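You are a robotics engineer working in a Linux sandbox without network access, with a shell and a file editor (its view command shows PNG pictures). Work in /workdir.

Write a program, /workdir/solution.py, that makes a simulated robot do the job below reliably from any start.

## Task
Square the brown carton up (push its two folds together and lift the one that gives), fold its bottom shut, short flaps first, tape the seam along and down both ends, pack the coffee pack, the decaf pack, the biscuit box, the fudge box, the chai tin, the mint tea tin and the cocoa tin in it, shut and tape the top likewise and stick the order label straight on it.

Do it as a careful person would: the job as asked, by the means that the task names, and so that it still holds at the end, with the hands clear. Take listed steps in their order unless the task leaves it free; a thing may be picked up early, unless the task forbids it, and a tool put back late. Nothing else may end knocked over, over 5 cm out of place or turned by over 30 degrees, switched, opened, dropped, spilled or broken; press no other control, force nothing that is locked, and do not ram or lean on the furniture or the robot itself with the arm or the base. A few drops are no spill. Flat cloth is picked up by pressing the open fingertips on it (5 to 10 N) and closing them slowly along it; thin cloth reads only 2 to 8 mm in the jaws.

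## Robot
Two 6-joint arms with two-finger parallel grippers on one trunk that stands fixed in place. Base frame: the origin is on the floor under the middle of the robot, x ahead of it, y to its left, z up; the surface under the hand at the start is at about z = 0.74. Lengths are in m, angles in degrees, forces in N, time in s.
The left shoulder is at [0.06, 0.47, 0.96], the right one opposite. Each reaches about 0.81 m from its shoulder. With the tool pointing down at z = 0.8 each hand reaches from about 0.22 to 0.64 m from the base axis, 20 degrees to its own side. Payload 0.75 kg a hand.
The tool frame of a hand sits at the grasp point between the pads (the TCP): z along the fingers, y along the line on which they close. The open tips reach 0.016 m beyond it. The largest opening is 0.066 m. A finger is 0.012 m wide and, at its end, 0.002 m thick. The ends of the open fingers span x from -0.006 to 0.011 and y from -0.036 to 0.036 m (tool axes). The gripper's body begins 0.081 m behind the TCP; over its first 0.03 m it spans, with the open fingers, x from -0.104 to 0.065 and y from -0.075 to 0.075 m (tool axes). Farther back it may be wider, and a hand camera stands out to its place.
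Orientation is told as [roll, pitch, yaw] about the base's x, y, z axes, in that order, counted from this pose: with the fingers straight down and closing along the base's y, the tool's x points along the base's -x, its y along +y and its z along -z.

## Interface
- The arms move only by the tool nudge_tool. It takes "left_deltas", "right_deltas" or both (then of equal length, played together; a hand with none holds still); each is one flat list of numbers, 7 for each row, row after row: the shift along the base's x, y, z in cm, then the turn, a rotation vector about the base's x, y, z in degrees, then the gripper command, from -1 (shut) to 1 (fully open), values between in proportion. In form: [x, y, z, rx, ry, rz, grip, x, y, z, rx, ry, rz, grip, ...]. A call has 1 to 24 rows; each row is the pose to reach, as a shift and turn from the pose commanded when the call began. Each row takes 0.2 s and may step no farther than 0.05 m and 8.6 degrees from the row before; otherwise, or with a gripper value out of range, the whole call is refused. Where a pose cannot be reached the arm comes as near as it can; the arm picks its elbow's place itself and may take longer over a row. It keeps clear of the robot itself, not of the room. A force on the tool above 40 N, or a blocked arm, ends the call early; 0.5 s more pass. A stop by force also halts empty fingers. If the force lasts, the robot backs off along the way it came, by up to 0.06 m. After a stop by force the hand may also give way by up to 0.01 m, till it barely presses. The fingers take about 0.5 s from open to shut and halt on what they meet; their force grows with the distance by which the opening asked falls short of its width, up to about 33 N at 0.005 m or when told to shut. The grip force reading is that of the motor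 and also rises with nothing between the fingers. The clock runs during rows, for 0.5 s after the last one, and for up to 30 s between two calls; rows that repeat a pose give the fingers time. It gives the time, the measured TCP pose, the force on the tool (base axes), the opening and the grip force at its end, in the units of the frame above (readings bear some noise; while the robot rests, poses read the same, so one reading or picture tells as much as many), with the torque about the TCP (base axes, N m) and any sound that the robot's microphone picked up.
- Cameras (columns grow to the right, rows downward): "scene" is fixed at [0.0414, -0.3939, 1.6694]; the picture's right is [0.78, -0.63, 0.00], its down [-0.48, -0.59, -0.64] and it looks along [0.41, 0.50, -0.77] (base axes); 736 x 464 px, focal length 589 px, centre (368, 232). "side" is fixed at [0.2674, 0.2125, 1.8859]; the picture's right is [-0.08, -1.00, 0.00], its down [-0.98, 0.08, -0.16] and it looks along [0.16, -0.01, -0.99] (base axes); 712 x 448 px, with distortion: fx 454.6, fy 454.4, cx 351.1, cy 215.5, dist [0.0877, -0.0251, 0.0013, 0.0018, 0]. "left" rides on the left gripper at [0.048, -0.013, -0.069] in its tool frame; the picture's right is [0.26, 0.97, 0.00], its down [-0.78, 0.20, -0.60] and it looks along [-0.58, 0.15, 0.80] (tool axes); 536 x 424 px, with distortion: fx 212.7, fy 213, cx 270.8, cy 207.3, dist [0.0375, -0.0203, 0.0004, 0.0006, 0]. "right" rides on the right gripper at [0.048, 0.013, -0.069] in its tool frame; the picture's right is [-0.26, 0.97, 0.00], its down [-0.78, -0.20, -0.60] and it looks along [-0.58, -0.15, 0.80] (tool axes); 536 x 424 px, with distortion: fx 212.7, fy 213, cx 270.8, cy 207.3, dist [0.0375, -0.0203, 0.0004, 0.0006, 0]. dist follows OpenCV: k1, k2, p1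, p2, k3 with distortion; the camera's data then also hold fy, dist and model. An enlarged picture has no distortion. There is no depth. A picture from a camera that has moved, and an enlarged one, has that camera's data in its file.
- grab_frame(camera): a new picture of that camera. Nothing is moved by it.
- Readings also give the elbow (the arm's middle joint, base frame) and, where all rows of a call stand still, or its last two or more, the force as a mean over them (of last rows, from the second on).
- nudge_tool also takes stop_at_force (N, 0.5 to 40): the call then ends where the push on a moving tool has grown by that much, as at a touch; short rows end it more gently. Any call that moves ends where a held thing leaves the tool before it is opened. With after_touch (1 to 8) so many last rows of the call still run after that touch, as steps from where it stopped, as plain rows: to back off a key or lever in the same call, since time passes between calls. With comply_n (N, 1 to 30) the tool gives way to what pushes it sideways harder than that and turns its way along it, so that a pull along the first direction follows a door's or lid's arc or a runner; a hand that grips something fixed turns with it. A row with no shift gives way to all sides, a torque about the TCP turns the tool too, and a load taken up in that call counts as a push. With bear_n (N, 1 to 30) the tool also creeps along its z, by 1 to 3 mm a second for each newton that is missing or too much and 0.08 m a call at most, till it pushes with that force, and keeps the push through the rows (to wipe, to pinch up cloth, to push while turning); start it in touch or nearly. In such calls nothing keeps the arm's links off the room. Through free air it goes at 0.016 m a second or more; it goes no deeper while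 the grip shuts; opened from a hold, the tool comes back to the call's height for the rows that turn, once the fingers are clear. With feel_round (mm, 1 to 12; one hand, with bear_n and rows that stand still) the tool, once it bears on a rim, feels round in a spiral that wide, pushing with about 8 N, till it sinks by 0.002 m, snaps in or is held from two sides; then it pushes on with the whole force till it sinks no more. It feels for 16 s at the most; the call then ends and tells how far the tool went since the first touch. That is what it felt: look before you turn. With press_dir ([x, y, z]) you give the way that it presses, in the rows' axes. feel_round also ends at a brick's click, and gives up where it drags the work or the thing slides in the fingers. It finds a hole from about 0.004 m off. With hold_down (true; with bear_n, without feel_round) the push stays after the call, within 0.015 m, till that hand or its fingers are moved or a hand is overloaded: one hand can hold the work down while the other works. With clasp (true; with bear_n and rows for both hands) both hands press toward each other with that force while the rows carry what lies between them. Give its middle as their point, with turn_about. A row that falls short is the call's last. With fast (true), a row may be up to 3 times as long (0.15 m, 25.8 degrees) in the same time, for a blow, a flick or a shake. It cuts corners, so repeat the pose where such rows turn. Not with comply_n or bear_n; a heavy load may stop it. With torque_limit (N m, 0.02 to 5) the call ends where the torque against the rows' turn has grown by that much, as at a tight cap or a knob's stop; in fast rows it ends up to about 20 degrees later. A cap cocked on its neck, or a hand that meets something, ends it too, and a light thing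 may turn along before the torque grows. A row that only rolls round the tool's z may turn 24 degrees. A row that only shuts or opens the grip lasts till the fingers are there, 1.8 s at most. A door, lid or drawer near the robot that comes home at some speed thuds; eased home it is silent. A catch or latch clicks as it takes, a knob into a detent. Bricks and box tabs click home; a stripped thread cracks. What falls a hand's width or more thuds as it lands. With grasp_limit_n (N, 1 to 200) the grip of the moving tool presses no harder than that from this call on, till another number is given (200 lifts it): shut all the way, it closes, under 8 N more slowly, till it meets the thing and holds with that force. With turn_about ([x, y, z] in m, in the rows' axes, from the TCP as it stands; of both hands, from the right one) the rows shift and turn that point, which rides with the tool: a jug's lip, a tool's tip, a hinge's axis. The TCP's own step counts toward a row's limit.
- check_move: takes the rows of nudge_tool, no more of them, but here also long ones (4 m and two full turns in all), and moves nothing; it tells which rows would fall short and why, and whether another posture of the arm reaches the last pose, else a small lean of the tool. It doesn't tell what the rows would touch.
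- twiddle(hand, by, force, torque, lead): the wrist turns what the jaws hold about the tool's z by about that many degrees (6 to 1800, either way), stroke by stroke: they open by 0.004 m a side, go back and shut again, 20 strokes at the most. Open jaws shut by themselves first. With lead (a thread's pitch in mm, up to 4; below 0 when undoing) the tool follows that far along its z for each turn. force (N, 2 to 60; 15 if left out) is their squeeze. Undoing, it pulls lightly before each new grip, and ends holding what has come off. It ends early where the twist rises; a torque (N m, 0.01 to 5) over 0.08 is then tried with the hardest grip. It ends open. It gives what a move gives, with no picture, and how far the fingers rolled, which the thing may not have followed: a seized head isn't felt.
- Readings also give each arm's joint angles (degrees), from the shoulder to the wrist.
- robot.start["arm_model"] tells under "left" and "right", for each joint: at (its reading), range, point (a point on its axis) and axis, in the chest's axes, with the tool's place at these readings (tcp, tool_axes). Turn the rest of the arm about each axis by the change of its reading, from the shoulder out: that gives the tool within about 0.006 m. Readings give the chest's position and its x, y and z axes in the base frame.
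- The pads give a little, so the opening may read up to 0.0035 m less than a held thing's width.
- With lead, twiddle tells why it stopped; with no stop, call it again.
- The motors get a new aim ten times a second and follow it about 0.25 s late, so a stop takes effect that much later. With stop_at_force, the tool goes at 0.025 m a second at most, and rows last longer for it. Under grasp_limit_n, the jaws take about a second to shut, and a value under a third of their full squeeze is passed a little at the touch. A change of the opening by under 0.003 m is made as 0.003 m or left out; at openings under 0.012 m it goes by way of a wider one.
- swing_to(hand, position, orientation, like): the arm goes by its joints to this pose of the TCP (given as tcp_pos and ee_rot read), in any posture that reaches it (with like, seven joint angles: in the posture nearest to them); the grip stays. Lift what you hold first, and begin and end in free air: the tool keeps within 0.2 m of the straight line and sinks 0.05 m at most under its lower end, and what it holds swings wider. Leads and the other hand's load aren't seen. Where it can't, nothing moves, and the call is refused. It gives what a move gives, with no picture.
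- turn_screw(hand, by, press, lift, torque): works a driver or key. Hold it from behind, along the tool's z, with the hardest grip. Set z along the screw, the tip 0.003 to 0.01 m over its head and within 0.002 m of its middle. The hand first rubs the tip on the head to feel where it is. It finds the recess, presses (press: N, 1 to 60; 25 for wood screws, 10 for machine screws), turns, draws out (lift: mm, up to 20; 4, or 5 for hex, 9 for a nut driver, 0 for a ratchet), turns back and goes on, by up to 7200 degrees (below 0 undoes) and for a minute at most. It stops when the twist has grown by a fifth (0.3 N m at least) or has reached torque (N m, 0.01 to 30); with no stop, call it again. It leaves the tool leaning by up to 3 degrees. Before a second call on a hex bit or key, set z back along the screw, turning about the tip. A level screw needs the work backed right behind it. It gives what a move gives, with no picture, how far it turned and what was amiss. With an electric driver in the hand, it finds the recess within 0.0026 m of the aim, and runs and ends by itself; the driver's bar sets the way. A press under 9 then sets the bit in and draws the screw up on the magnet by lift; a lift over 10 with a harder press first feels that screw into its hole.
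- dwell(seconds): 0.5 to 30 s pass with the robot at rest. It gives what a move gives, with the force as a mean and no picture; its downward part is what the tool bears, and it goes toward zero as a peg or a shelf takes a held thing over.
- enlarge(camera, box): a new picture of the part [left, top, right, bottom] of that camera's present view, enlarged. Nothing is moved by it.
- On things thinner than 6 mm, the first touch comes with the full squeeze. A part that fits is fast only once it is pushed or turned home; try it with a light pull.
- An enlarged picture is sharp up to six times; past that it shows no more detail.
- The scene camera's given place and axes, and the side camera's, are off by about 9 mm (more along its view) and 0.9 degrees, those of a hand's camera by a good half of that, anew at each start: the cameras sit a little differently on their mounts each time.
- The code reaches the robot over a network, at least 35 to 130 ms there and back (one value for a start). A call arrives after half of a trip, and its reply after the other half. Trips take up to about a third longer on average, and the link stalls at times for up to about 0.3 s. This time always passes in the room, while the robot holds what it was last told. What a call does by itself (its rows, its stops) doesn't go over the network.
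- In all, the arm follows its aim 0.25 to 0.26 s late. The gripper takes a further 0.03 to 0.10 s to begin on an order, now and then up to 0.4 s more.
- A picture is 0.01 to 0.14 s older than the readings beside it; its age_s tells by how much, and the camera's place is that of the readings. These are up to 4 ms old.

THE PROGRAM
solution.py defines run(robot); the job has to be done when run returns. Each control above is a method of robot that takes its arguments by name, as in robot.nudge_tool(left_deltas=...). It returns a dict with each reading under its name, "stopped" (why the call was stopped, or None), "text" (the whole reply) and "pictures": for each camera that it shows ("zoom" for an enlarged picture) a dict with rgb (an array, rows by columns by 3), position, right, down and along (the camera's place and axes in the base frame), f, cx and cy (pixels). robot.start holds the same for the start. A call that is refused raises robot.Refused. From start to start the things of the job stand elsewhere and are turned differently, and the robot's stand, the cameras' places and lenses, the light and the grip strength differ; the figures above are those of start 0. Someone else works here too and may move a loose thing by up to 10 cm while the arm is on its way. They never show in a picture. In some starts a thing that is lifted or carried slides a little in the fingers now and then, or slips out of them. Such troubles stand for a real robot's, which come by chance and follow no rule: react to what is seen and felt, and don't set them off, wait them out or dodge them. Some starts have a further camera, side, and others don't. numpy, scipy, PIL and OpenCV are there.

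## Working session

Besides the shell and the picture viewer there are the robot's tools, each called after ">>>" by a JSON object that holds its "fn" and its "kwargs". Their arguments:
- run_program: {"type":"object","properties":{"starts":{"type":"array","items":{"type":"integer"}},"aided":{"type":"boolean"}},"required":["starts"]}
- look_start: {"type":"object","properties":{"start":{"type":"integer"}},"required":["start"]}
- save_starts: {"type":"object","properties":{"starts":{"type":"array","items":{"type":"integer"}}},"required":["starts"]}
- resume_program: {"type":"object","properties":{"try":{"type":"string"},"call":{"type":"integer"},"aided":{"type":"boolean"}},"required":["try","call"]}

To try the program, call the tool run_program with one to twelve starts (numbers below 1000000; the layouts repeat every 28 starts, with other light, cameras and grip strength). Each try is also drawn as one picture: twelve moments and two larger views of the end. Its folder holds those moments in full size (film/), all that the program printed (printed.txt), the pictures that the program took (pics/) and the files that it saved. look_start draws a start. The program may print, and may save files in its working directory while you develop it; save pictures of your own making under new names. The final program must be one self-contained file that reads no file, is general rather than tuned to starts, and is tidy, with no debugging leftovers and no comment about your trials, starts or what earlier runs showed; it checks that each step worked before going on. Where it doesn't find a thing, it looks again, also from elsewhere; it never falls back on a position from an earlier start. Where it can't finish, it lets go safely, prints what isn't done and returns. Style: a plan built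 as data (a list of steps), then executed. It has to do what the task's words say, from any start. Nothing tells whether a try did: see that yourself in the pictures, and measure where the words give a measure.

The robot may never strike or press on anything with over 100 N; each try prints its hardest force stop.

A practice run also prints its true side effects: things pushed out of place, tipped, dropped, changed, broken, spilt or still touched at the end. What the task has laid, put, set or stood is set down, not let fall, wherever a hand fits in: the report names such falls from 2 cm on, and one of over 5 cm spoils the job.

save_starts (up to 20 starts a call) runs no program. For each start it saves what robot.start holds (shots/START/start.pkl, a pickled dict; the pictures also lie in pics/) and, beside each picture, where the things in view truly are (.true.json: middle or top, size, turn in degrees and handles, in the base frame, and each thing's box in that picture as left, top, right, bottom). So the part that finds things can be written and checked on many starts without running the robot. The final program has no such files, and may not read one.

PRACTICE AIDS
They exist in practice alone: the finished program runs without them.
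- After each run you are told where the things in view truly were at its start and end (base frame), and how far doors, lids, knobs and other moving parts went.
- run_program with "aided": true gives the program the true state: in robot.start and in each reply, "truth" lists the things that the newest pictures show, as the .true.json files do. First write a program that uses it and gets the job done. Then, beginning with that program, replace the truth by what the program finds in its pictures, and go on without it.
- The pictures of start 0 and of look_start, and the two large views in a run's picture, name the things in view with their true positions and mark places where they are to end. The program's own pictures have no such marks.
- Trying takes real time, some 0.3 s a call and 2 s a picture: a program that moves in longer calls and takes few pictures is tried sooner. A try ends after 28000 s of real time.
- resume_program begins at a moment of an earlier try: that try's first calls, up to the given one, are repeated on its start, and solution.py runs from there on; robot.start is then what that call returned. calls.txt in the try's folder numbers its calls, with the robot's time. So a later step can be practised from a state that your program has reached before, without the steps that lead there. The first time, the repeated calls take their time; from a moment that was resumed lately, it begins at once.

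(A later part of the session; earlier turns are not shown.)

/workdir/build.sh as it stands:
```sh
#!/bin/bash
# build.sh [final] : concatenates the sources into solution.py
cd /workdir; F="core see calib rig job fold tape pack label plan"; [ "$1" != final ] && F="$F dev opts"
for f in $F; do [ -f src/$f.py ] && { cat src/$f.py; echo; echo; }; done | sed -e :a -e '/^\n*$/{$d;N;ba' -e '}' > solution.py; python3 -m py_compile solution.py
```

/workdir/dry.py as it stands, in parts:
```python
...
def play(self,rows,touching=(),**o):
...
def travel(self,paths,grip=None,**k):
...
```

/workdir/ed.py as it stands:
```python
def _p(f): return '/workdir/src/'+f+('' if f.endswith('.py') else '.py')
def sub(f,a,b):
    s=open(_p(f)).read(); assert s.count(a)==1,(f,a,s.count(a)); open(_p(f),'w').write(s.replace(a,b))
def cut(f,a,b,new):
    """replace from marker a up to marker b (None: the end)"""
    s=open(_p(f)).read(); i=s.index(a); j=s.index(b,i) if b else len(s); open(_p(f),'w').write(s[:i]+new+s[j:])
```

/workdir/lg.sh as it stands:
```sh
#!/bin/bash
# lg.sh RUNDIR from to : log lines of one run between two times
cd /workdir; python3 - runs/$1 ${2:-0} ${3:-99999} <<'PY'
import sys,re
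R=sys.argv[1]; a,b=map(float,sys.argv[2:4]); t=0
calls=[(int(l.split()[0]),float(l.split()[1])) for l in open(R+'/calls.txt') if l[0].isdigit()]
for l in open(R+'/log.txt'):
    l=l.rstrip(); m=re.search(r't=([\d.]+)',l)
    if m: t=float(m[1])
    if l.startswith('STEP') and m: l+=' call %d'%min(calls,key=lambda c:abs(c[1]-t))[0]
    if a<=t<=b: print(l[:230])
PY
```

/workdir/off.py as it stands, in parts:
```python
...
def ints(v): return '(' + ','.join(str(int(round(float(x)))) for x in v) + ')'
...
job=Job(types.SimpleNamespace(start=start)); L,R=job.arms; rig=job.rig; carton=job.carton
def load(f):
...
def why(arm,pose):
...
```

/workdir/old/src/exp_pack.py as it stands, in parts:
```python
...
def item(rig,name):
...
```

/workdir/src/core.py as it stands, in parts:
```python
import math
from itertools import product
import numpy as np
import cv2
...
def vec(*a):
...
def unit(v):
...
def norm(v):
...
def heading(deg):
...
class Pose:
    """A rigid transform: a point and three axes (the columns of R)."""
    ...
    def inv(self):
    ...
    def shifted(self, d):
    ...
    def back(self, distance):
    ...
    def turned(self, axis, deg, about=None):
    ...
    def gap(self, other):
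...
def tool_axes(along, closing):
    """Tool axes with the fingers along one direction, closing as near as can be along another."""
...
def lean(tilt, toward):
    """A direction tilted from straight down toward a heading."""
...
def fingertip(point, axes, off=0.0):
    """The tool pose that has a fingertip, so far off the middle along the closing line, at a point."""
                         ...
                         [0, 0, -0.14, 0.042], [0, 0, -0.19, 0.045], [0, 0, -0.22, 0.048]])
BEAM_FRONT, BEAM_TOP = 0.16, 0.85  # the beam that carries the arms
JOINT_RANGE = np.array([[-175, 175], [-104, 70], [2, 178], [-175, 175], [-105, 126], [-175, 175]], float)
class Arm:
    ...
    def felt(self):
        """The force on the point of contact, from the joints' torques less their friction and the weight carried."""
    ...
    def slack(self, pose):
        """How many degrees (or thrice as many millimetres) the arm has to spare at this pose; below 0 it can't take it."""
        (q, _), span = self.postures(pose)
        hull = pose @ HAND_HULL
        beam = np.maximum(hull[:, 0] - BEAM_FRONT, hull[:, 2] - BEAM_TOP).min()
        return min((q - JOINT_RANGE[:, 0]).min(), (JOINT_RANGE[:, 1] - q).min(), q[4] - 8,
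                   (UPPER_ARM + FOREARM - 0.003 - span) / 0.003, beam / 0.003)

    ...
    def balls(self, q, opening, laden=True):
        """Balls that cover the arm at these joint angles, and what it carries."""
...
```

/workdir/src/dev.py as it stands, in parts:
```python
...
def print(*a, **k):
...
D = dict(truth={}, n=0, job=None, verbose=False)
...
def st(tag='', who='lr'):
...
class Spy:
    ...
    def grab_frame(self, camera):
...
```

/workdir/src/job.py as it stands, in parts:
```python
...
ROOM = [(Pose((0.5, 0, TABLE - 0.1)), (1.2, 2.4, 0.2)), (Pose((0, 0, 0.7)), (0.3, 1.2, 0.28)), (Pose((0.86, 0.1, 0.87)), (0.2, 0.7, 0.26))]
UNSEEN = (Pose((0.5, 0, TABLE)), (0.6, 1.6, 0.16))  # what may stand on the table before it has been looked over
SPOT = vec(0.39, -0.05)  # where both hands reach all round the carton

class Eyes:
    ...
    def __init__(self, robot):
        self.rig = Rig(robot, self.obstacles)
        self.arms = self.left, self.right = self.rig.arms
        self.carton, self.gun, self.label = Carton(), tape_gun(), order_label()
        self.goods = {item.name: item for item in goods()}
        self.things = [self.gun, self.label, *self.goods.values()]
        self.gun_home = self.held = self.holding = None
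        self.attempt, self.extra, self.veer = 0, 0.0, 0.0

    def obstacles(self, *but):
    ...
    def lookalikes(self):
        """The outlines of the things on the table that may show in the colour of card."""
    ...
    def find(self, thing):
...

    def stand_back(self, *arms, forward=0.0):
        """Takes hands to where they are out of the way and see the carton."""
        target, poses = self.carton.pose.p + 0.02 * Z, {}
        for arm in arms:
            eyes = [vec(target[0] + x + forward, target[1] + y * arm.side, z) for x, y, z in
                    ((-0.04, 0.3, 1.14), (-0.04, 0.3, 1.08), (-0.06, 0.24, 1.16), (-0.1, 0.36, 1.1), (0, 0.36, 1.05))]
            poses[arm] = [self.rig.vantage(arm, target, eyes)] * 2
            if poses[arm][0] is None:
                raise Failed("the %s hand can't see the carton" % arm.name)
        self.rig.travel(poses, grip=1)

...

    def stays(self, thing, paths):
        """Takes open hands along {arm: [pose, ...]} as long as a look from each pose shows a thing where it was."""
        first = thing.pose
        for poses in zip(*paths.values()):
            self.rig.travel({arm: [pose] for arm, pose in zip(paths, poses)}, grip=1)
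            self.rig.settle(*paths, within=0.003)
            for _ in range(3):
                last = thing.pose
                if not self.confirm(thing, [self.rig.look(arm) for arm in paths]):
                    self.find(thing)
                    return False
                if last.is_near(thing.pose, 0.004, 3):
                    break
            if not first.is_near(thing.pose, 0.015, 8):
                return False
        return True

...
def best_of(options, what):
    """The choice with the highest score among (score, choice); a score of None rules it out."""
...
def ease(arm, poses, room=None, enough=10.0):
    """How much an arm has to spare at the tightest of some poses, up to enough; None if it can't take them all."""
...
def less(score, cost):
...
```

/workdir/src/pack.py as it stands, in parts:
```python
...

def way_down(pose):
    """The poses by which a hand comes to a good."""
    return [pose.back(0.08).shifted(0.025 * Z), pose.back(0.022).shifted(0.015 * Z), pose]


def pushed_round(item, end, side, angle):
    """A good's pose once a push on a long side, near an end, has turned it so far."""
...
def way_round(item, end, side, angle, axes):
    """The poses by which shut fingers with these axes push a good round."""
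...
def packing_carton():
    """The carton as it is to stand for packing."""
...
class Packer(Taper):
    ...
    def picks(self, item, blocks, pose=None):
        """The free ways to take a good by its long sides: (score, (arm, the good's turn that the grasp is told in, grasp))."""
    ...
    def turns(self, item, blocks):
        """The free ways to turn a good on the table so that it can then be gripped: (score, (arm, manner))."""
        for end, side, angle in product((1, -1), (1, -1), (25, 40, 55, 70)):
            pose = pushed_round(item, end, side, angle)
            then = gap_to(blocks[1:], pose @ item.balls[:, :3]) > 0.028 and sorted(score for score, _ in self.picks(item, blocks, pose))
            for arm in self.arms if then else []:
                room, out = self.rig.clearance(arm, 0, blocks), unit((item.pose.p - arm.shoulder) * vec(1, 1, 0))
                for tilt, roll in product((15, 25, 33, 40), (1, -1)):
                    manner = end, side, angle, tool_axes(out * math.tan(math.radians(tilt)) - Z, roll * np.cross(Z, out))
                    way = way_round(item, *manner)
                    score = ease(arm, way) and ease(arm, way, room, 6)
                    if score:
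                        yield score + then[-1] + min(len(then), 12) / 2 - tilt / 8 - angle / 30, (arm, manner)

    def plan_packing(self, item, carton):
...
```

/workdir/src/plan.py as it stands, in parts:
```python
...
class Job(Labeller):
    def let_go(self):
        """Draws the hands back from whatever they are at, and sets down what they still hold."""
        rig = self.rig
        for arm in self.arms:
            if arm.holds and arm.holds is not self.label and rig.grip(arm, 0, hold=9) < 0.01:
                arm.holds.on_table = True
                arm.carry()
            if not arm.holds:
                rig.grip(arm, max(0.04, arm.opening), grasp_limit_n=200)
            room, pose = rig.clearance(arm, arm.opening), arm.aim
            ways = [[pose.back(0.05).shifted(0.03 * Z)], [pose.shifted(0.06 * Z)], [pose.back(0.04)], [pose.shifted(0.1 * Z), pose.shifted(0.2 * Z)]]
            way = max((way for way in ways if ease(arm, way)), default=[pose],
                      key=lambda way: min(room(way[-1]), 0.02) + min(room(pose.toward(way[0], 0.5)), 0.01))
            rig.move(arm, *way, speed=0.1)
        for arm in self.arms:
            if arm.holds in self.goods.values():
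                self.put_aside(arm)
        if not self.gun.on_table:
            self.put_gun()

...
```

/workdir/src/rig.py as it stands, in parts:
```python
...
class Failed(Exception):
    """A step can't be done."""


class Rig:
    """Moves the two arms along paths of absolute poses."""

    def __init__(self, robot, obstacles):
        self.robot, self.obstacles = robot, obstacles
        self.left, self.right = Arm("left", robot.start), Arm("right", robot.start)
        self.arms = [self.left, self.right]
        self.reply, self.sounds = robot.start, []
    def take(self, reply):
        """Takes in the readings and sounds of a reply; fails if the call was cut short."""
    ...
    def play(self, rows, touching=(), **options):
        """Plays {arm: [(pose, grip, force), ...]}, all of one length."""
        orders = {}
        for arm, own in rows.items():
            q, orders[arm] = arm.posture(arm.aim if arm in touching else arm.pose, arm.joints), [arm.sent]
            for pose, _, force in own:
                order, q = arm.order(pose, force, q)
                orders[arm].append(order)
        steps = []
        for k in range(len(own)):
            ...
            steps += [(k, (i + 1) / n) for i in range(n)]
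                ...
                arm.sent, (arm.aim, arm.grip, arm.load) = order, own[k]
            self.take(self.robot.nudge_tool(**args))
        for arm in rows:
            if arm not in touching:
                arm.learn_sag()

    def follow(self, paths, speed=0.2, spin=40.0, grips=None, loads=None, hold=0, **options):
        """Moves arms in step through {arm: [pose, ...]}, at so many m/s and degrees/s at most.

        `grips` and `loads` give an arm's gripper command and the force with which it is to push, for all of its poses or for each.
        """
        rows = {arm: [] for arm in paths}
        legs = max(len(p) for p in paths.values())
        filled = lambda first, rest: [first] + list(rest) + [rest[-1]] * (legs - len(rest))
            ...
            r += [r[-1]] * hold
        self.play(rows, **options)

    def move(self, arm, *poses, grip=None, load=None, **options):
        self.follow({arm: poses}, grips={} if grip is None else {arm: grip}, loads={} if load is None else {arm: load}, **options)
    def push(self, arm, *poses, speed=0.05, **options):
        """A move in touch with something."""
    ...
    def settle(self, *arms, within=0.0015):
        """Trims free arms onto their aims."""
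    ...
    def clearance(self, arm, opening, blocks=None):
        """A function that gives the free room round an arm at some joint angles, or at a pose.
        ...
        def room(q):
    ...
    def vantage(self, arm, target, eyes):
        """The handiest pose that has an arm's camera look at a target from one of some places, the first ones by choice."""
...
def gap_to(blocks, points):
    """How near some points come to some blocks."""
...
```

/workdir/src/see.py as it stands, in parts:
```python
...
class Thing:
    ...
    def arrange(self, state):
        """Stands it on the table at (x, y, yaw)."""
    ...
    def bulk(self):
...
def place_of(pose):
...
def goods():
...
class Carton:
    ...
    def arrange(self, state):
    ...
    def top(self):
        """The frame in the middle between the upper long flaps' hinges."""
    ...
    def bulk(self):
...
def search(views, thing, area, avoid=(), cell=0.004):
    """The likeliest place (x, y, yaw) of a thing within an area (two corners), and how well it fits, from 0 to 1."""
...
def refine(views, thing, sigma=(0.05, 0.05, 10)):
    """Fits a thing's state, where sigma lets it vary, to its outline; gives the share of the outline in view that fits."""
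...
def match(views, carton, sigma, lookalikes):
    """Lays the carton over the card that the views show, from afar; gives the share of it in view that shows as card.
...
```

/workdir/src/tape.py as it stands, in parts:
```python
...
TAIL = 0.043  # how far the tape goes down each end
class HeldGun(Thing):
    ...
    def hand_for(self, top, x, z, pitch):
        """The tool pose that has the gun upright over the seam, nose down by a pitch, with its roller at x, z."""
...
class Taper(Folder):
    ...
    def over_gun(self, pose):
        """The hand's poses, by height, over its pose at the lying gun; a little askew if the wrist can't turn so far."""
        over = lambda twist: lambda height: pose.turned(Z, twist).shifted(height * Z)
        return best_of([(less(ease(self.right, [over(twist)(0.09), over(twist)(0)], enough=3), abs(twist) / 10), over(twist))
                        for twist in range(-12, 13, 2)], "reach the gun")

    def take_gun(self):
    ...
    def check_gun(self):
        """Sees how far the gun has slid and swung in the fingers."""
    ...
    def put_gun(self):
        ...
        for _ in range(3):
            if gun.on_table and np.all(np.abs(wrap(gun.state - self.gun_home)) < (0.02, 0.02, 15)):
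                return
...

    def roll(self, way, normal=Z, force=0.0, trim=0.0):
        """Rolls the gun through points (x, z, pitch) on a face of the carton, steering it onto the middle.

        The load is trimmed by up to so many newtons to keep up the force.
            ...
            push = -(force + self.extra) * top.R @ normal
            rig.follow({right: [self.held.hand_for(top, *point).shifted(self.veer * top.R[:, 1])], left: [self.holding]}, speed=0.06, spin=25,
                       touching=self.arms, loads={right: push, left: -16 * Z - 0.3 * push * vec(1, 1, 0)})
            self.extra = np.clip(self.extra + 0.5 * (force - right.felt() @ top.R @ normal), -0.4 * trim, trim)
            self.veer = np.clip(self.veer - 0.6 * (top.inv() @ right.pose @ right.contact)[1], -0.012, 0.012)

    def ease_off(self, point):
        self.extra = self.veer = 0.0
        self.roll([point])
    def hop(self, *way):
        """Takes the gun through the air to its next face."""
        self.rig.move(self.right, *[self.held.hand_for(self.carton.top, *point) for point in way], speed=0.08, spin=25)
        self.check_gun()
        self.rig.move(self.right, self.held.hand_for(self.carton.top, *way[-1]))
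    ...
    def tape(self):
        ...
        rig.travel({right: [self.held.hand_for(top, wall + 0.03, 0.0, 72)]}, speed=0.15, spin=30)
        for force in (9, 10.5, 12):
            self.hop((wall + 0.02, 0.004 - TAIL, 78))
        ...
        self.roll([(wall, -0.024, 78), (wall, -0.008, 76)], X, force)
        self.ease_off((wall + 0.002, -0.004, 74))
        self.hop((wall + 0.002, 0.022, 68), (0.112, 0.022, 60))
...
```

```bash
cd /workdir; ./logs.sh 1
```

```text
== runs/158_start10
48 10 -1 -0.56  324 324 285
48 10 -1 -0.51  345 334 320
48 10 -1 -0.47  345 334 320
48 10 -1 -0.42  345 345 329
48 10 -1 -0.36  345 345 310
40 10 -1 -0.56  315 295 275
40 10 -1 -0.51  329 315 285
40 10 -1 -0.47  339 329 305
40 10 -1 -0.42  339 329 315
40 10 -1 -0.36  339 315 285
30 0 -1 -0.56  315 290 255
30 0 -1 -0.51  324 315 275
30 0 -1 -0.47  329 324 285
30 0 -1 -0.42  329 320 270
30 0 -1 -0.36  329 245 245
30 0 1 -0.56  245 260 245
30 0 1 -0.51  260 255 245
30 0 1 -0.47  270 265 245
30 0 1 -0.42  280 260 245
30 0 1 -0.36  280 245 245
right hand would fall short: row 1 (row 1: the arm would meet the robot's body; short by 0.12 m and 33.0 degrees; no clear posture reaches the last pose from here; it does with the tool turned by [21.0, 3.0, 22.0] degrees about the base axes)
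right hand would fall short: row 1 (row 1: joint 4 at its end (1 is at the shoulder); short by 0.113 m and 31.0 degrees; another posture of the arm reaches the last pose)
```

```bash
cd /workdir; cp -r src old/src_1240; cat > /tmp/e.py <<'EOF'
from ed import *
sub('core','import math\n','import math\nimport re\n')
sub('core','BEAM_FRONT, BEAM_TOP = 0.16, 0.85  # the beam that carries the arms','BEAM_FRONT, BEAM_TOP, SHOULDER_RADIUS = 0.174, 0.85, 0.095  # the beam that carries the arms, and their feet on it')
sub('core','''        beam = np.maximum(hull[:, 0] - BEAM_FRONT, hull[:, 2] - BEAM_TOP).min()
''','''        beam = min(np.maximum(hull[:, 0] - BEAM_FRONT, hull[:, 2] - BEAM_TOP).min(),
                   np.maximum(np.hypot(*(hull - self.shoulder)[:, :2].T) - SHOULDER_RADIUS, hull[:, 2] - self.shoulder[2] - 0.04).min())
''')
sub('rig','''    """A step can't be done."""
''','''    """A step can't be done."""


class Overload(Failed):
    """A move was stopped by force; it has the rows that are left, {arm: [(pose, grip, force), ...]}."""

    def __init__(self, why, rows):
        super().__init__(why)
        self.rows = rows
''')
sub('rig','''            self.take(self.robot.nudge_tool(**args))
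''','''            try:
                self.take(self.robot.nudge_tool(**args))
            except Failed as stop:
                row = re.search(r"row (\\d+).*force on the tool", str(stop))
                if not row:
                    raise
                k = steps[first + max(int(row[1]) - 2, 0)][0]
                raise Overload(str(stop), {arm: own[k:] for arm, own in rows.items()})
''')
sub('rig','''    def follow(self, paths, speed=0.2, spin=40.0, grips=None, loads=None, hold=0, **options):''','''    def follow(self, paths, speed=0.2, spin=40.0, grips=None, loads=None, hold=0, tries=3, **options):''')
sub('rig','''for all of its poses or for each.
        """
''','''for all of its poses or for each.
        The joints' friction adds to the force that is read, so a push that is stopped by force goes on more gently.
        """
''')
sub('rig','''        self.play(rows, **options)

    def move(''','''        pushing = {arm: [(arm.aim, arm.grip, arm.load)] for arm in self.arms if arm.load.any()}
        try:
            self.play(rows, **options)
        except Overload as stop:
            if tries == 1 or not any(own[0][2].any() for own in stop.rows.values()):
                raise
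            poses, grips, forces = ({arm: [row[k] for row in own] for arm, own in {**pushing, **stop.rows}.items()} for k in range(3))
            self.follow(poses, min(speed, 0.06), spin, grips, {arm: 0.85 * np.array(own) for arm, own in forces.items()},
                        tries=tries - 1, **{**options, "touching": list(poses)})

    def move(''')
# taping
sub('job','''        self.attempt, self.extra, self.veer = 0, 0.0, 0.0
''','''        self.attempt, self.extra, self.veer = 0, 0.0, np.zeros(3)
''')
sub('tape','''; a little askew if the wrist can't turn so far."""
        over = lambda twist: lambda height: pose.turned(Z, twist).shifted(height * Z)
        return best_of([(less(ease(self.right, [over(twist)(0.09), over(twist)(0)], enough=3), abs(twist) / 10), over(twist))
                        for twist in range(-12, 13, 2)], "reach the gun")
''','''; a little askew or ahead if the arm is cramped."""
        options = []
        for twist, ahead in product(range(-12, 13, 2), (0, 0.005, 0.01, 0.015)):
            over = lambda height, low=pose.turned(Z, twist).shifted(ahead * X): low.shifted(height * Z)
            options.append((less(ease(self.right, [over(0.09), over(0)], enough=4), abs(twist) / 5 + ahead / 0.008), over))
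        return best_of(options, "reach the gun")
''')
sub('tape','< (0.02, 0.02, 15)','< (0.03, 0.025, 18)')
sub('tape','''on a face of the carton, steering it onto the middle.
''','''on a face of the carton, steering it onto the middle and, on a wall, to its height.
''')
sub('tape','.shifted(self.veer * top.R[:, 1])]','.shifted(top.R @ self.veer)]')
sub('tape','''            self.veer = np.clip(self.veer - 0.6 * (top.inv() @ right.pose @ right.contact)[1], -0.012, 0.012)
''','''            miss = (top.inv() @ right.pose @ right.contact - point[1] * Z) * vec(0, 1, abs(normal[0]))
            self.veer = np.clip(self.veer - 0.6 * miss, -0.012, 0.012)
''')
sub('tape','self.extra = self.veer = 0.0','self.extra, self.veer = 0.0, np.zeros(3)')
sub('tape','''        self.rig.move(self.right, *[self.held.hand_for(self.carton.top, *point) for point in way], speed=0.08, spin=25)
''','''        self.extra, self.veer = 0.0, np.zeros(3)
        self.rig.move(self.right, *[self.held.hand_for(self.carton.top, *point) for point in way], speed=0.08, spin=25)
''')
cut('tape','''        for force in (9, 10.5, 12):''','''        self.ease_off((wall + 0.002, -0.004, 74))''','''        self.hop((wall + 0.02, 0.008 - TAIL, 78))
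        rig.sounds.clear()
        for force in (1, 2, 4, 6.5, 9, 9, 10.5, 12):
            self.roll([(wall, 0.004 - TAIL, 78)], X, force)
            if "rip" in rig.sounds:
                break
            self.check_gun()
        else:
            self.ease_off((wall + 0.02, 0.004 - TAIL, 78))
            raise Failed("the tape doesn't take on the far end")
        self.roll([(wall, 0.006 - TAIL, 78), (wall, -0.024, 78), (wall, -0.008, 76)], X, max(force, 9))
''')
# watching
sub('job','''SPOT = vec(0.39, -0.05)''','''# places from which a hand looks at the carton (ahead of it, to the hand's side of it, height), each with others in its stead
OVER = ((-0.03, 0.14, 1.26), (-0.04, 0.16, 1.22), (-0.05, 0.18, 1.2), (-0.1, 0.24, 1.2))
BESIDE = ((-0.04, 0.3, 1.14), (-0.04, 0.3, 1.08), (-0.06, 0.24, 1.16), (-0.1, 0.36, 1.1), (0, 0.36, 1.05))
AHEAD = ((0.12, 0.24, 1.14), (0.12, 0.24, 1.08), (0.1, 0.26, 1.04), (0.06, 0.3, 1.08), (0, 0.36, 1.05))
BEHIND = ((-0.18, 0.17, 1.18), (-0.16, 0.18, 1.14), (-0.14, 0.2, 1.1), (-0.14, 0.3, 1.1))
SPOT = vec(0.39, -0.05)''')
cut('job','''    def stand_back(self''','''    def stays(self''','''    def stand_back(self, *arms, eyes=BESIDE):
        """Takes hands to where they are out of the way and see the carton; gives those that get there."""
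        target = self.carton.pose.p + 0.02 * Z
        poses = {arm: self.rig.vantage(arm, target, [vec(target[0] + x, target[1] + y * arm.side, z) for x, y, z in eyes]) for arm in arms}
        paths = {arm: [pose, pose] for arm, pose in poses.items() if pose}
        if paths:
            self.rig.travel(paths, grip=1)
        return list(paths)

    def watch(self, *arms):
        """Looks at the carton and fits its place and its folds; gives the pictures."""
        carton, arms = self.carton, arms or self.arms
        look = lambda eyes: [self.rig.look(arm) for arm in self.stand_back(*arms, eyes=eyes)]
        known, over = carton.state, look(OVER)
        sigma = np.r_[0.04, 0.04, 12, 30 if carton.lying else 3, np.zeros(4), np.full(4, 0 if carton.lying else 20)]
        for eyes in (BESIDE, AHEAD, BEHIND):
            views = over + look(eyes)
            for turn in (0, 35, -35, 70, -70) if views else ():
                carton.arrange(known + turn * (np.arange(12) == 2))
                if match(views, carton, sigma, self.lookalikes()) > 0.85 and refine(views, carton, sigma / 4) > 0.55:
                    return views
            carton.arrange(known)
        raise Failed("the carton isn't as it should be")

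''')
sub('plan','''[pose.shifted(0.1 * Z), pose.shifted(0.2 * Z)]]
''','''[pose.shifted(0.1 * Z), pose.shifted(0.2 * Z)],
                    [pose.shifted(0.025 * X + 0.01 * Z), pose.shifted(0.03 * X + 0.08 * Z)]]
''')
EOF
./py /tmp/e.py; grep -n "stand_back" src/*.py | grep -v "def " | wc -l; grep -n "stopped" runs/155_start10/log.txt | tail -1 | cut -c1-120; for s in $(seq 0 13); do python3 -c "
import json,glob
for f in glob.glob('shots/$s/pics/*.true.json'):
    d=json.load(open(f)); d=d if isinstance(d,list) else d.get('things',d)
    g=[t for t in d if 'gun' in t['name']]
    if g: print($s,g[0].get('centre') or g[0],end='; '); break"; done
```

```text
7
47:<run_path>.Failed: stopped in row 3 (right hand): the force on the tool passed its limit at 40 N (the readings are fr
```

```bash
cd /workdir; ./py - <<'EOF'
import pickle
d=pickle.load(open('lay.pkl','rb')); print(type(d)); 
for k,v in (d.items() if isinstance(d,dict) else enumerate(d)):
    print(k,' '.join('%s(%d,%d,%d)'%(n[:4],1000*t['centre'][0],1000*t['centre'][1],t['yaw']) for n,t in v.items() if 'flap' not in n and 'wall' not in n and 'inside' not in n))
EOF
./lg.sh 152_start11 | head -30
```

```text
<class 'dict'>
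0 brow(450,115,-90) coff(340,400,113) deca(501,296,-92) bisc(618,315,-50) fudg(638,139,56) chai(518,513,-165) mint(341,506,-32) coco(457,405,-176) orde(695,-270,-90)
1 brow(408,33,-78) coff(328,335,0) deca(347,465,122) bisc(499,283,96) fudg(666,375,103) chai(640,279,-71) mint(449,468,162) coco(361,208,-166) orde(730,-256,-62)
2 brow(438,-18,-89) coff(412,181,102) deca(637,222,70) bisc(528,225,-124) fudg(630,378,-68) chai(314,175,170) mint(360,369,5) coco(479,333,-6) orde(686,-296,-106)
3 brow(382,-42,-93) coff(330,193,96) deca(420,185,114) bisc(516,173,-90) fudg(572,2,-92) chai(589,359,19) mint(331,407,-38) coco(508,296,43) orde(700,-373,-84)
4 brow(400,-85,-90) coff(304,172,-114) deca(420,333,74) bisc(461,151,24) fudg(603,-41,-148) chai(575,96,164) mint(500,245,106) coco(618,211,14) orde(645,-470,-90)
5 brow(404,20,-68) coff(341,291,-17) deca(584,496,74) bisc(338,536,-69) fudg(477,248,46) chai(311,382,-159) mint(620,116,-107) coco(423,417,-43) orde(686,-288,-70)
6 brow(500,-35,-90) coff(401,210,21) deca(561,382,-132) bisc(560,180,-88) fudg(663,158,84) chai(681,352,-111) mint(443,369,122) coco(357,319,59) orde(745,-420,-90)
7 brow(432,75,-86) coff(333,344,131) deca(618,335,42) bisc(638,468,-9) fudg(505,384,35) chai(315,531,121) mint(459,472,82) coco(638,169,-173) orde(725,-273,-116)
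8 brow(364,62,-87) coff(424,532,76) deca(366,347,-56) bisc(618,391,51) fudg(477,355,113) chai(338,448,178) mint(640,121,126) coco(471,250,167) orde(641,-274,-75)
9 brow(413,19,-91) coff(328,225,-6) deca(419,219,-88) bisc(539,229,94) fudg(476,345,92) chai(347,406,-111) mint(659,369,-123) coco(562,368,-120) orde(730,-354,-76)
10 brow(450,115,-90) coff(318,311,126) deca(425,330,-92) bisc(677,221,-89) fudg(663,393,-169) chai(341,417,-91) mint(512,537,-115) coco(430,463,-116) orde(695,-270,-90)
11 brow(450,-85,-90) coff(471,331,-152) deca(344,332,161) bisc(667,-175,141) fudg(679,134,-100) chai(315,248,-9) mint(387,203,-152) coco(542,80,-92) orde(695,-470,-90)
12 brow(404,-45,-87) coff(385,144,-180) deca(410,262,-63) bisc(572,379,175) fudg(581,43,75) chai(292,344,-31) mint(555,261,-97) coco(501,178,166) orde(758,-345,-107)
13 brow(450,15,-90) coff(340,230,-87) deca(425,230,-92) bisc(510,230,-88) fudg(610,256,71) chai(452,414,124) mint(642,112,-34) coco(323,325,-7) orde(695,-370,-90)
STEP 0.0 survey  t=0.0 call 1
   pick_out True q0.93 orde(1,-5,-90)
   pick_out True q0.98 coff(-2,-2,0)
    tape(0,-4,0) orde(1,-5,-90) coff(-2,-2,0) deca(-3,-3,1) bisc(1,-4,-1) fudg(1,-2,-1) chai(-3,-3,1) mint(-3,-3,0) coco(-1,-3,-1) est (449,-173,747) y0 sh2 U(0,0,0,0) | err(-1,-3,0) 0.0 up(10,0,0) phi2
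STEP 1.0 make_room  t=29.7 call 22
   confirm True q0.86 coco(-2,-3,0)
   confirm True q0.90 coco(-3,-2,1)
   lifted cocoa tin t=67 left g(9,0,32) z(-41,0,-91) o47.5
   spare place cocoa tin (590,400,90)
   set down t=74.8 | l p(591,407,775) e(1,-1,3) r0.5 F(3,0,1) o66.1
   turn fudge box (680,132,79)
   FAILED t=76.5 | l p(593,441,868) e(3,0,-1) r0.4 F(2,1,-3) o66.1 | r p(451,-428,1089) e(1,1,9) r1.8 F(3,1,0) o66.1
    est (449,-173,747) y0 sh2 U(0,0,0,0) | err(-1,-3,0) 0.0 up(10,0,0) phi2
make room for the carton: there is no way to reach the fudge box
   watch t=86 m0.98 q0.91 n2 est (449,-174,744) y0 sh-1 U(0,0,0,0) | err(-1,-4,-3) 0.3 up(10,0,0) phi2
   recovered t=86
STEP 1.1 check false t=86.5 call 49
STEP 1.0 make_room  t=86.5 call 49
   turn fudge box (680,132,79)
   FAILED t=86.5 | l p(448,88,1074) e(2,-6,4) r0.7 F(9,-5,2) o66.1 | r p(450,-430,1079) e(0,-1,-1) r0.6 F(7,-2,1) o66.1
    est (449,-174,744) y0 sh-1 U(0,0,0,0) | err(-1,-4,-3) 0.3 up(10,0,0) phi2
make room for the carton: there is no way to reach the fudge box
   watch t=96 m0.98 q0.90 n2 est (449,-174,744) y0 sh-1 U(0,0,0,0) | err(-1,-4,-3) 0.3 up(10,0,0) phi2
   recovered t=96
STEP 1.1 check false t=95.7 call 58
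STEP 1.0 make_room  t=95.7 call 58
   turn fudge box (680,132,79)
   FAILED t=95.7 | l p(445,95,1066) e(-1,1,-4) r0.6 F(11,-7,3) o66.1 | r p(448,-430,1082) e(-3,0,2) r0.5 F(8,-1,3) o66.1
    est (449,-174,744) y0 sh-1 U(0,0,0,0) | err(-1,-4,-3) 0.3 up(10,0,0) phi2
make room for the carton: there is no way to reach the fudge box
```

```bash
cd /workdir; cat > u14.py <<'EOF'
from off import *
V,d=load('runs/152_start11/v0086_watch.pkl'); item=job.goods['fudge box']; blocks=job.obstacles(item)
print(item.state,[ (t.name,t.state.round(2)) for t in job.things if t.gap(item.state)<0.25])
for end, side, angle in product((1, -1), (1, -1), (25, 40, 55, 70)):
    pose = pushed_round(item, end, side, angle); arm=L
    out=unit((item.pose.p - arm.shoulder) * vec(1, 1, 0)); s=''
    for tilt in (33,40,48,55):
        way=way_round(item,end,side,angle,tool_axes(out * math.tan(math.radians(tilt)) - Z, np.cross(Z, out)))
        w=min(way,key=arm.slack); room=rig.clearance(arm,0,blocks); s+=' %d:%s/%d'%(tilt,why(arm,w),1000*min(room(p) for p in way))
    print(end,side,angle,ints(place_of(pose)*vec(1000,1000,1)),'gap %d'%(1000*gap_to(blocks[1:], pose @ item.balls[:, :3])),'picks',len(list(job.picks(item,blocks,pose))),s)
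EOF
./py u14.py
```

```text
[ 0.68    0.132  79.3297] [('fudge box', array([ 0.68,  0.13, 79.33]))]
1 1 25 (688,128,54) gap 62 picks 0  33:hi1:6/12 40:sing:7/11 48:sing:-6/11 55:sing:-2/5
1 1 40 (692,125,39) gap 55 picks 0  33:hi1:2/12 40:hi1:7/11 48:sing:-6/11 55:sing:-4/5
1 1 55 (695,120,24) gap 51 picks 0  33:hi1:-6/12 40:hi1:2/11 48:sing:-6/11 55:sing:-4/5
1 1 70 (697,115,9) gap 48 picks 0  33:hi1:-10/12 40:hi1:-3/11 48:sing:-6/11 55:sing:-4/5
1 -1 25 (671,132,104) gap 85 picks 0  33:hi1:-10/12 40:hi1:-12/11 48:hi1:-3/11 55:sing:-4/5
1 -1 40 (666,130,119) gap 86 picks 12  33:hi1:-10/12 40:hi1:-12/11 48:hi1:-3/11 55:sing:-4/5
1 -1 55 (661,126,134) gap 88 picks 17  33:hi1:-10/12 40:hi1:-12/11 48:hi1:-3/11 55:sing:-4/5
1 -1 70 (658,122,149) gap 89 picks 7  33:hi1:-10/12 40:hi1:-12/11 48:sing:-5/11 55:sing:-3/5
-1 1 25 (689,132,104) gap 67 picks 0  33:hi1:-1/12 40:hi1:5/11 48:sing:-2/11 55:sing:-5/5
-1 1 40 (694,134,119) gap 58 picks 0  33:hi1:-10/12 40:hi1:0/11 48:sing:-2/11 55:sing:-4/5
-1 1 55 (699,138,134) gap 50 picks 6  33:hi1:-10/12 40:hi1:-5/11 48:sing:-2/11 55:sing:-5/5
-1 1 70 (702,142,149) gap 45 picks 9  33:hi1:-10/12 40:hi1:-12/11 48:sing:-2/11 55:sing:-5/5
-1 -1 25 (672,136,54) gap 79 picks 0  33:span:-13/12 40:hi1:-12/11 48:hi1:-14/11 55:hi1:-7/5
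-1 -1 40 (668,139,39) gap 80 picks 0  33:span:-13/12 40:hi1:-12/11 48:hi1:-14/11 55:hi1:-7/5
-1 -1 55 (665,144,24) gap 81 picks 0  33:span:-13/12 40:hi1:-12/11 48:hi1:-14/11 55:hi1:-7/5
-1 -1 70 (663,149,9) gap 82 picks 13  33:span:-13/12 40:hi1:-12/11 48:hi1:-14/11 55:hi1:-7/5
```

```bash
cd /workdir; cat > /tmp/e.py <<'EOF'
from ed import *
sub('pack','''                room, out = self.rig.clearance(arm, 0, blocks), unit((item.pose.p - arm.shoulder) * vec(1, 1, 0))
                for tilt, roll in product((15, 25, 33, 40), (1, -1)):
                    manner = end, side, angle, tool_axes(out * math.tan(math.radians(tilt)) - Z, roll * np.cross(Z, out))
                    way = way_round(item, *manner)
                    score = ease(arm, way) and ease(arm, way, room, 6)
                    if score:
                        yield score + then[-1] + min(len(then), 12) / 2 - tilt / 8 - angle / 30, (arm, manner)
''','''                room, out = self.rig.clearance(arm, 0, blocks), math.degrees(math.atan2(*(item.pose.p - arm.shoulder)[1::-1]))
                for (tilt, aside), roll in product(PUSHING_LEANS, (1, -1)):
                    axes = tool_axes(lean(tilt, out + aside), roll * heading(out + aside + 90))
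                    way, hooked = way_round(item, end, side, angle, axes), max(0.0, side * item.pose.R[:, 1] @ axes[:, 2])
                    score = hooked < 0.65 and ease(arm, way) and ease(arm, way, room, 6)
                    if score:
                        yield score + then[-1] + min(len(then), 12) / 2 - tilt / 8 - angle / 30 - 5 * hooked, (arm, (end, side, angle, axes))
''')
sub('pack','''

def way_down(''','''PUSHING_LEANS = [(15, 0), (25, 0), (33, 0), (40, 0), (46, 24), (46, -24), (54, 22), (54, -22)]  # out from the shoulder, and aside


def way_down(''')
EOF
./py /tmp/e.py; cat > u15.py <<'EOF'
from off import *
blocks=ROOM+packing_carton().bulk()
for name in sys.argv[1:]:
  item=job.goods[name]
  for x,y in ((0.68,0.2),(0.68,0.132),(0.62,0.03),(0.69,0.1),(0.67,-0.15)):
    s=''; t0=time.time()
    for yaw in range(0,item.period,15):
        item.arrange([x,y,yaw]); P=list(job.picks(item,blocks))
        if P: s+=' P%d'%max(p[0] for p in P)
        else:
            T=list(job.turns(item,blocks))
            if T: b=max(T,key=lambda t:t[0]); m=b[1][1]; s+=' T%d/%d'%(m[2],math.degrees(math.acos(-m[3][2,2])))
            else: s+=' --'
    print(name[:5],x,y,'%.3f'%min(norm((a.shoulder-item.pose.p)[:2]) for a in job.arms),s,'%.0fs'%(time.time()-t0))
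EOF
./py u15.py "fudge box" "biscuit box" "chai tin"
```

```text
fudge 0.68 0.2 0.676  P5 P2 T40/39 T55/39 T70/39 T55/45 T55/39 T25/33 P3 P5 P5 P5 4s
fudge 0.68 0.132 0.706  P0 T25/39 T40/54 -- -- -- T40/53 T25/39 P-2 P3 P3 P3 3s
fudge 0.62 0.03 0.712  T25/45 -- -- -- -- -- T25/54 T25/39 P0 P3 P3 T25/45 3s
fudge 0.69 0.1 0.731  -- -- -- -- -- -- -- -- -- P-1 P-1 P-2 3s
fudge 0.67 -0.15 0.689  P0 P3 P4 P4 P2 T40/39 T40/54 T55/54 T70/54 -- -- T55/54 3s
biscu 0.68 0.2 0.676  P5 P2 T25/33 T40/39 T55/39 T55/39 T40/39 T25/33 P3 P5 P5 P5 4s
biscu 0.68 0.132 0.706  P0 T25/39 T25/54 -- -- -- T25/53 T25/39 P0 P2 P3 P3 3s
biscu 0.62 0.03 0.712  T40/45 -- -- -- -- -- -- P-5 P1 P2 P2 T40/45 3s
biscu 0.69 0.1 0.731  T25/39 -- -- -- -- -- -- -- P-6 P0 P0 P0 3s
biscu 0.67 -0.15 0.689  P0 P3 P4 P4 P2 T40/45 T40/39 T55/54 T55/54 -- -- T25/54 3s
chai  0.68 0.2 0.676  P5 P2 P3 P5 P5 P5 0s
chai  0.68 0.132 0.706  P0 T40/33 P-2 P2 P4 P3 1s
chai  0.62 0.03 0.712  T40/33 T25/33 P0 P2 P2 T25/33 1s
chai  0.69 0.1 0.731  -- -- T25/39 P-2 P-1 P-2 1s
chai  0.67 -0.15 0.689  P0 P5 P5 P4 P1 T40/25 1s
```

```bash
cd /workdir; cat > src/opts.py <<'EOF'
STOP=None; MOST_FAILS=0
def experiment(job):
    rig=job.rig; a=job.left; item=job.goods['fudge box']; print(item.state)
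    def true():
        rig.robot.grab_frame('scene'); t=D['truth'].get('fudge box'); return t and (t['centre'],t['yaw'],t['tilt'])
    for tilt,aside,force,open_ in ((46,24,3,0),(46,24,6,0),(38,0,4,0),(54,22,4,0)):
        job.find(item)
        out=math.degrees(math.atan2(*(item.pose.p - a.shoulder)[1::-1]))
        end=min((1,-1),key=lambda e:norm(item.pose@(e*X)-a.shoulder))
        axes=max((tool_axes(lean(tilt,out+aside),r*heading(out+aside+90)) for r in (1,-1)),key=lambda R:a.slack(Pose(item.pose.p+0.04*Z,R)))
        P=fingertip(item.pose@vec(end*(item.size[0]/2-0.014),0,item.size[2]+0.004),axes); print(tilt,force,'slack',a.slack(P),ints(100*axes[:,0]))
        rig.travel({a:[P.back(0.04).shifted(0.03*Z),P.shifted(0.012*Z)]},grip=-1); rig.settle(a)
        rig.push(a,P,load=-force*Z); st('on','l'); print(true())
        rig.push(a,P.shifted(-0.025*heading(out)),load=-force*Z,speed=0.04); st('dragged','l'); print(true())
        rig.move(a,a.aim.shifted(0.03*Z).back(0.04))
EOF
./build.sh
```

```text
(no output)
```

>>> {"fn": "resume_program", "kwargs": {"try": "152_start11", "call": 49, "aided": true}}

```text
start 11: the program ran to its end; ended at 136 s after 36 calls; force stops 0; side effects: none; picture: runs/159_start11/film.png
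truly, at the start (base frame, m): brown carton middle [0.45, -0.085, 0.742], turned -90.0 degrees; coffee pack middle [0.471, 0.331, 0.757], turned -152.0 degrees; brown carton inside top [0.405, -0.085, 0.828], turned -90.0 degrees; decaf pack middle [0.344, 0.332, 0.757], turned 161.0 degrees; biscuit box middle [0.667, -0.175, 0.755], turned 141.0 degrees; fudge box middle [0.679, 0.134, 0.754], turned -100.0 degrees; chai tin middle [0.315, 0.248, 0.758], turned -9.0 degrees; mint tea tin middle [0.387, 0.203, 0.758], turned -152.0 degrees; cocoa tin middle [0.542, 0.08, 0.758], turned -92.0 degrees; order label middle [0.695, -0.47, 0.815], turned -90.0 degrees; brown carton back bottom flap middle [0.356, -0.255, 0.752], turned to 0.0 degrees (shut 90.0, open 0.0); brown carton back wall middle [0.45, -0.255, 0.752], turned to 178.0 degrees (shut 90.0, open 0.0); brown carton right bottom flap middle [0.36, -0.29, 0.745], turned to -0.0 degrees (shut 90.0, open 0.0); brown carton front bottom flap middle [0.356, -0.085, 0.742], turned to 0.0 degrees (shut 90.0, open 0.0); brown carton right wall middle [0.45, -0.29, 0.745], turned to 2.0 degrees (shut 90.0, open 0.0); brown carton left bottom flap middle [0.36, -0.05, 0.749], turned to 0.0 degrees (shut 90.0, open 0.0)
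truly, at the end (base frame, m): brown carton middle [0.45, -0.085, 0.742], turned -90.0 degrees; coffee pack middle [0.471, 0.331, 0.757], turned -152.0 degrees; brown carton inside top [0.405, -0.085, 0.828], turned -90.0 degrees; decaf pack middle [0.344, 0.332, 0.757], turned 161.0 degrees; biscuit box middle [0.667, -0.175, 0.755], turned 141.0 degrees; fudge box middle [0.657, 0.146, 0.754], turned -96.0 degrees; chai tin middle [0.315, 0.248, 0.758], turned -9.0 degrees; mint tea tin middle [0.387, 0.203, 0.758], turned -152.0 degrees; cocoa tin middle [0.594, 0.401, 0.758], turned -91.0 degrees; order label middle [0.695, -0.47, 0.815], turned -90.0 degrees; brown carton left top flap middle [0.54, -0.05, 0.749], turned to 0.0 degrees (shut 90.0, open 0.0); brown carton left wall middle [0.45, -0.05, 0.749], turned to 2.0 degrees (shut 90.0, open 0.0); brown carton front top flap middle [0.544, -0.085, 0.742], turned to 0.0 degrees (shut 90.0, open 0.0); red tape gun middle [0.464, -0.526, 0.769], turned 10.0 degrees; brown carton left bottom flap middle [0.36, -0.05, 0.749], turned to 0.0 degrees (shut 90.0, open 0.0); carton leaflet middle [0.839, -0.07, 0.873], turned -90.0 degrees
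truly, parts that move: brown carton back bottom flap turns from 90 (shut) to 0 (open) degrees: 0 at the start, 0 to 0 on the way, 0 at the end; brown carton back wall turns from 90 (shut) to 0 (open) degrees: 178 at the start, 178 to 178 on the way, 178 at the end; brown carton right bottom flap turns from 90 (shut) to 0 (open) degrees: -0 at the start, -0 to -0 on the way, -0 at the end; brown carton front bottom flap turns from 90 (shut) to 0 (open) degrees: 0 at the start, 0 to 0 on the way, 0 at the end; brown carton right wall turns from 90 (shut) to 0 (open) degrees: 2 at the start, 2 to 2 on the way, 2 at the end; brown carton left bottom flap turns from 90 (shut) to 0 (open) degrees: 0 at the start, 0 to 0 on the way, 0 at the end; brown carton left top flap turns from 90 (shut) to 0 (open) degrees: 0 at the start, 0 to 0 on the way, 0 at the end; brown carton left wall turns from 90 (shut) to 0 (open) degrees: 2 at the start, 2 to 2 on the way, 2 at the end
```

```bash
cd /workdir; ./logs.sh 1
```

```text
== runs/159_start11
resume (np.float64(0.0), (1, 0))
[ 0.68    0.132  79.3297]
   pick_out True q0.86 fudg(-1,-2,1)
46 3 slack 10.016402288174618 (-69,6,-72)
   on t=96.6 | l p(672,154,789) e(0,-1,5) r0.6 F(-7,5,9) o0.0
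([0.679, 0.134, 0.754], -100.0, 0)
   dragged t=98.3 | l p(649,167,784) e(-1,0,-1) r0.2 F(6,-5,0) o0.0
([0.679, 0.134, 0.754], -100.0, 0)
   pick_out True q0.79 fudg(-1,-2,0)
46 6 slack 9.899563296694595 (-69,6,-72)
   on t=110.2 | l p(674,155,790) e(1,-1,5) r0.6 F(-6,3,10) o0.0
([0.68, 0.134, 0.754], -100.0, 0)
   dragged t=111.6 | l p(650,166,784) e(-1,-1,0) r0.2 F(5,-5,1) o0.0
([0.68, 0.134, 0.754], -100.0, 0)
   pick_out True q0.83 fudg(-1,-3,0)
38 4 slack 9.857551142334671 (-69,38,-62)
   on t=124.0 | l p(677,157,790) e(1,-1,4) r0.7 F(-5,2,8) o0.0
([0.682, 0.133, 0.754], -100.0, 0)
   dragged t=125.4 | l p(656,167,790) e(2,-3,4) r0.8 F(11,-6,1) o0.0
([0.661, 0.143, 0.754], -99.0, 0)
   pick_out True q0.88 fudg(0,-3,0)
54 4 slack 13.441061466236572 (-58,7,-81)
   on t=133.3 | l p(648,167,788) e(1,-1,5) r0.7 F(-4,3,11) o0.0
([0.657, 0.146, 0.754], -96.0, 0)
   dragged t=134.8 | l p(623,180,784) e(-2,1,1) r0.1 F(4,-3,-2) o0.0
([0.657, 0.146, 0.754], -96.0, 0)
```

```bash
cd /workdir; cat > src/opts.py <<'EOF'
STOP=None; MOST_FAILS=0
def experiment(job):
    rig=job.rig; a=job.left; item=job.goods['fudge box']
    def true():
        rig.robot.grab_frame('scene'); t=D['truth'].get('fudge box'); return vec(*t['centre'][:2],t['yaw'])
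    for tilt,r,force,dirn in ((38,1,4,180),(41,1,4,180),(44,1,4,180),(38,-1,4,180),(41,-1,4,90),(38,1,2,90),(30,1,4,180),(38,1,4,-90),(38,-1,4,-90)):
        item.arrange(true()+vec(0,-0.002,0))
        out=math.degrees(math.atan2(*(item.pose.p - a.shoulder)[1::-1]))
        axes=tool_axes(lean(tilt,out),r*heading(out+90))
        P=fingertip(item.pose@vec(0,0,item.size[2]+0.002),axes)
        if a.slack(P)<1: print(tilt,r,'no',a.slack(P)); continue
        rig.travel({a:[P.back(0.02).shifted(0.03*Z),P.shifted(0.012*Z)]},grip=-1); rig.settle(a)
        rig.push(a,P,load=-force*Z); t0=true(); p0=a.pose.p
        rig.push(a,P.shifted(0.015*heading(out+dirn)),load=-force*Z,speed=0.04); print(tilt,r,force,dirn,'slack %.0f'%a.slack(P),'hand',ints(1000*(a.pose.p-p0)),'box',ints((true()-t0)*vec(1000,1000,1)),ints(a.felt()))
        rig.move(a,a.aim.shifted(0.03*Z).back(0.02))
EOF
./build.sh
```

```text
(no output)
```

>>> {"fn": "resume_program", "kwargs": {"try": "152_start11", "call": 49, "aided": true}}

```text
start 11: the program ran to its end; ended at 122 s after 56 calls; force stops 0; side effects: none; picture: runs/160_start11/film.png
truly, at the start (base frame, m): brown carton middle [0.45, -0.085, 0.742], turned -90.0 degrees; coffee pack middle [0.471, 0.331, 0.757], turned -152.0 degrees; brown carton inside top [0.405, -0.085, 0.828], turned -90.0 degrees; decaf pack middle [0.344, 0.332, 0.757], turned 161.0 degrees; biscuit box middle [0.667, -0.175, 0.755], turned 141.0 degrees; fudge box middle [0.679, 0.134, 0.754], turned -100.0 degrees; chai tin middle [0.315, 0.248, 0.758], turned -9.0 degrees; mint tea tin middle [0.387, 0.203, 0.758], turned -152.0 degrees; cocoa tin middle [0.542, 0.08, 0.758], turned -92.0 degrees; order label middle [0.695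, -0.47, 0.815], turned -90.0 degrees; brown carton back bottom flap middle [0.356, -0.255, 0.752], turned to 0.0 degrees (shut 90.0, open 0.0); brown carton back wall middle [0.45, -0.255, 0.752], turned to 178.0 degrees (shut 90.0, open 0.0); brown carton right bottom flap middle [0.36, -0.29, 0.745], turned to -0.0 degrees (shut 90.0, open 0.0); brown carton front bottom flap middle [0.356, -0.085, 0.742], turned to 0.0 degrees (shut 90.0, open 0.0); brown carton right wall middle [0.45, -0.29, 0.745], turned to 2.0 degrees (shut 90.0, open 0.0); brown carton left bottom flap middle [0.36, -0.05, 0.749], turned to 0.0 degrees (shut 90.0, open 0.0)
truly, at the end (base frame, m): coffee pack middle [0.471, 0.331, 0.757], turned -152.0 degrees; brown carton inside top [0.405, -0.085, 0.828], turned -90.0 degrees; decaf pack middle [0.344, 0.332, 0.757], turned 161.0 degrees; biscuit box middle [0.667, -0.175, 0.755], turned 141.0 degrees; fudge box middle [0.611, 0.169, 0.754], turned -99.0 degrees; chai tin middle [0.315, 0.248, 0.758], turned -9.0 degrees; mint tea tin middle [0.387, 0.203, 0.758], turned -152.0 degrees; cocoa tin middle [0.594, 0.401, 0.758], turned -91.0 degrees; order label middle [0.695, -0.47, 0.815], turned -90.0 degrees; brown carton left top flap middle [0.54, -0.05, 0.749], turned to 0.0 degrees (shut 90.0, open 0.0); brown carton front top flap middle [0.544, -0.085, 0.742], turned to 0.0 degrees (shut 90.0, open 0.0); brown carton left wall middle [0.45, -0.05, 0.749], turned to 2.0 degrees (shut 90.0, open 0.0); brown carton left bottom flap middle [0.36, -0.05, 0.749], turned to 0.0 degrees (shut 90.0, open 0.0); red tape gun middle [0.464, -0.526, 0.769], turned 10.0 degrees; carton leaflet middle [0.839, -0.07, 0.873], turned -90.0 degrees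; brown carton front bottom flap middle [0.356, -0.085, 0.742], turned to 0.0 degrees (shut 90.0, open 0.0)
truly, parts that move: brown carton back bottom flap turns from 90 (shut) to 0 (open) degrees: 0 at the start, 0 to 0 on the way, 0 at the end; brown carton back wall turns from 90 (shut) to 0 (open) degrees: 178 at the start, 178 to 178 on the way, 178 at the end; brown carton right bottom flap turns from 90 (shut) to 0 (open) degrees: -0 at the start, -0 to -0 on the way, -0 at the end; brown carton front bottom flap turns from 90 (shut) to 0 (open) degrees: 0 at the start, 0 to 0 on the way, 0 at the end; brown carton right wall turns from 90 (shut) to 0 (open) degrees: 2 at the start, 2 to 2 on the way, 2 at the end; brown carton left bottom flap turns from 90 (shut) to 0 (open) degrees: 0 at the start, 0 to 0 on the way, 0 at the end; brown carton left wall turns from 90 (shut) to 0 (open) degrees: 2 at the start, 2 to 2 on the way, 2 at the end; brown carton left top flap turns from 90 (shut) to 0 (open) degrees: 0 at the start, 0 to 0 on the way, 0 at the end
```

```bash
cd /workdir; ./logs.sh 1
```

```text
== runs/160_start11
resume (np.float64(0.0), (1, 0))
38 1 4 180 slack 8 hand (-12,6,0) box (-12,7,0) (10,-6,5)
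41 1 4 180 slack 13 hand (-12,6,0) box (-12,5,1) (9,-6,6)
44 1 4 180 slack 4 hand (-11,6,1) box (-12,6,0) (6,-4,8)
38 -1 no -5.0
41 -1 no -5.0
38 1 2 90 slack 11 hand (1,1,0) box (1,1,0) (2,-1,-1)
30 1 4 180 slack 17 hand (-12,6,0) box (-11,7,0) (11,-5,4)
38 1 4 -90 slack 7 hand (0,0,0) box (1,0,0) (4,1,3)
38 -1 no -5.0
```

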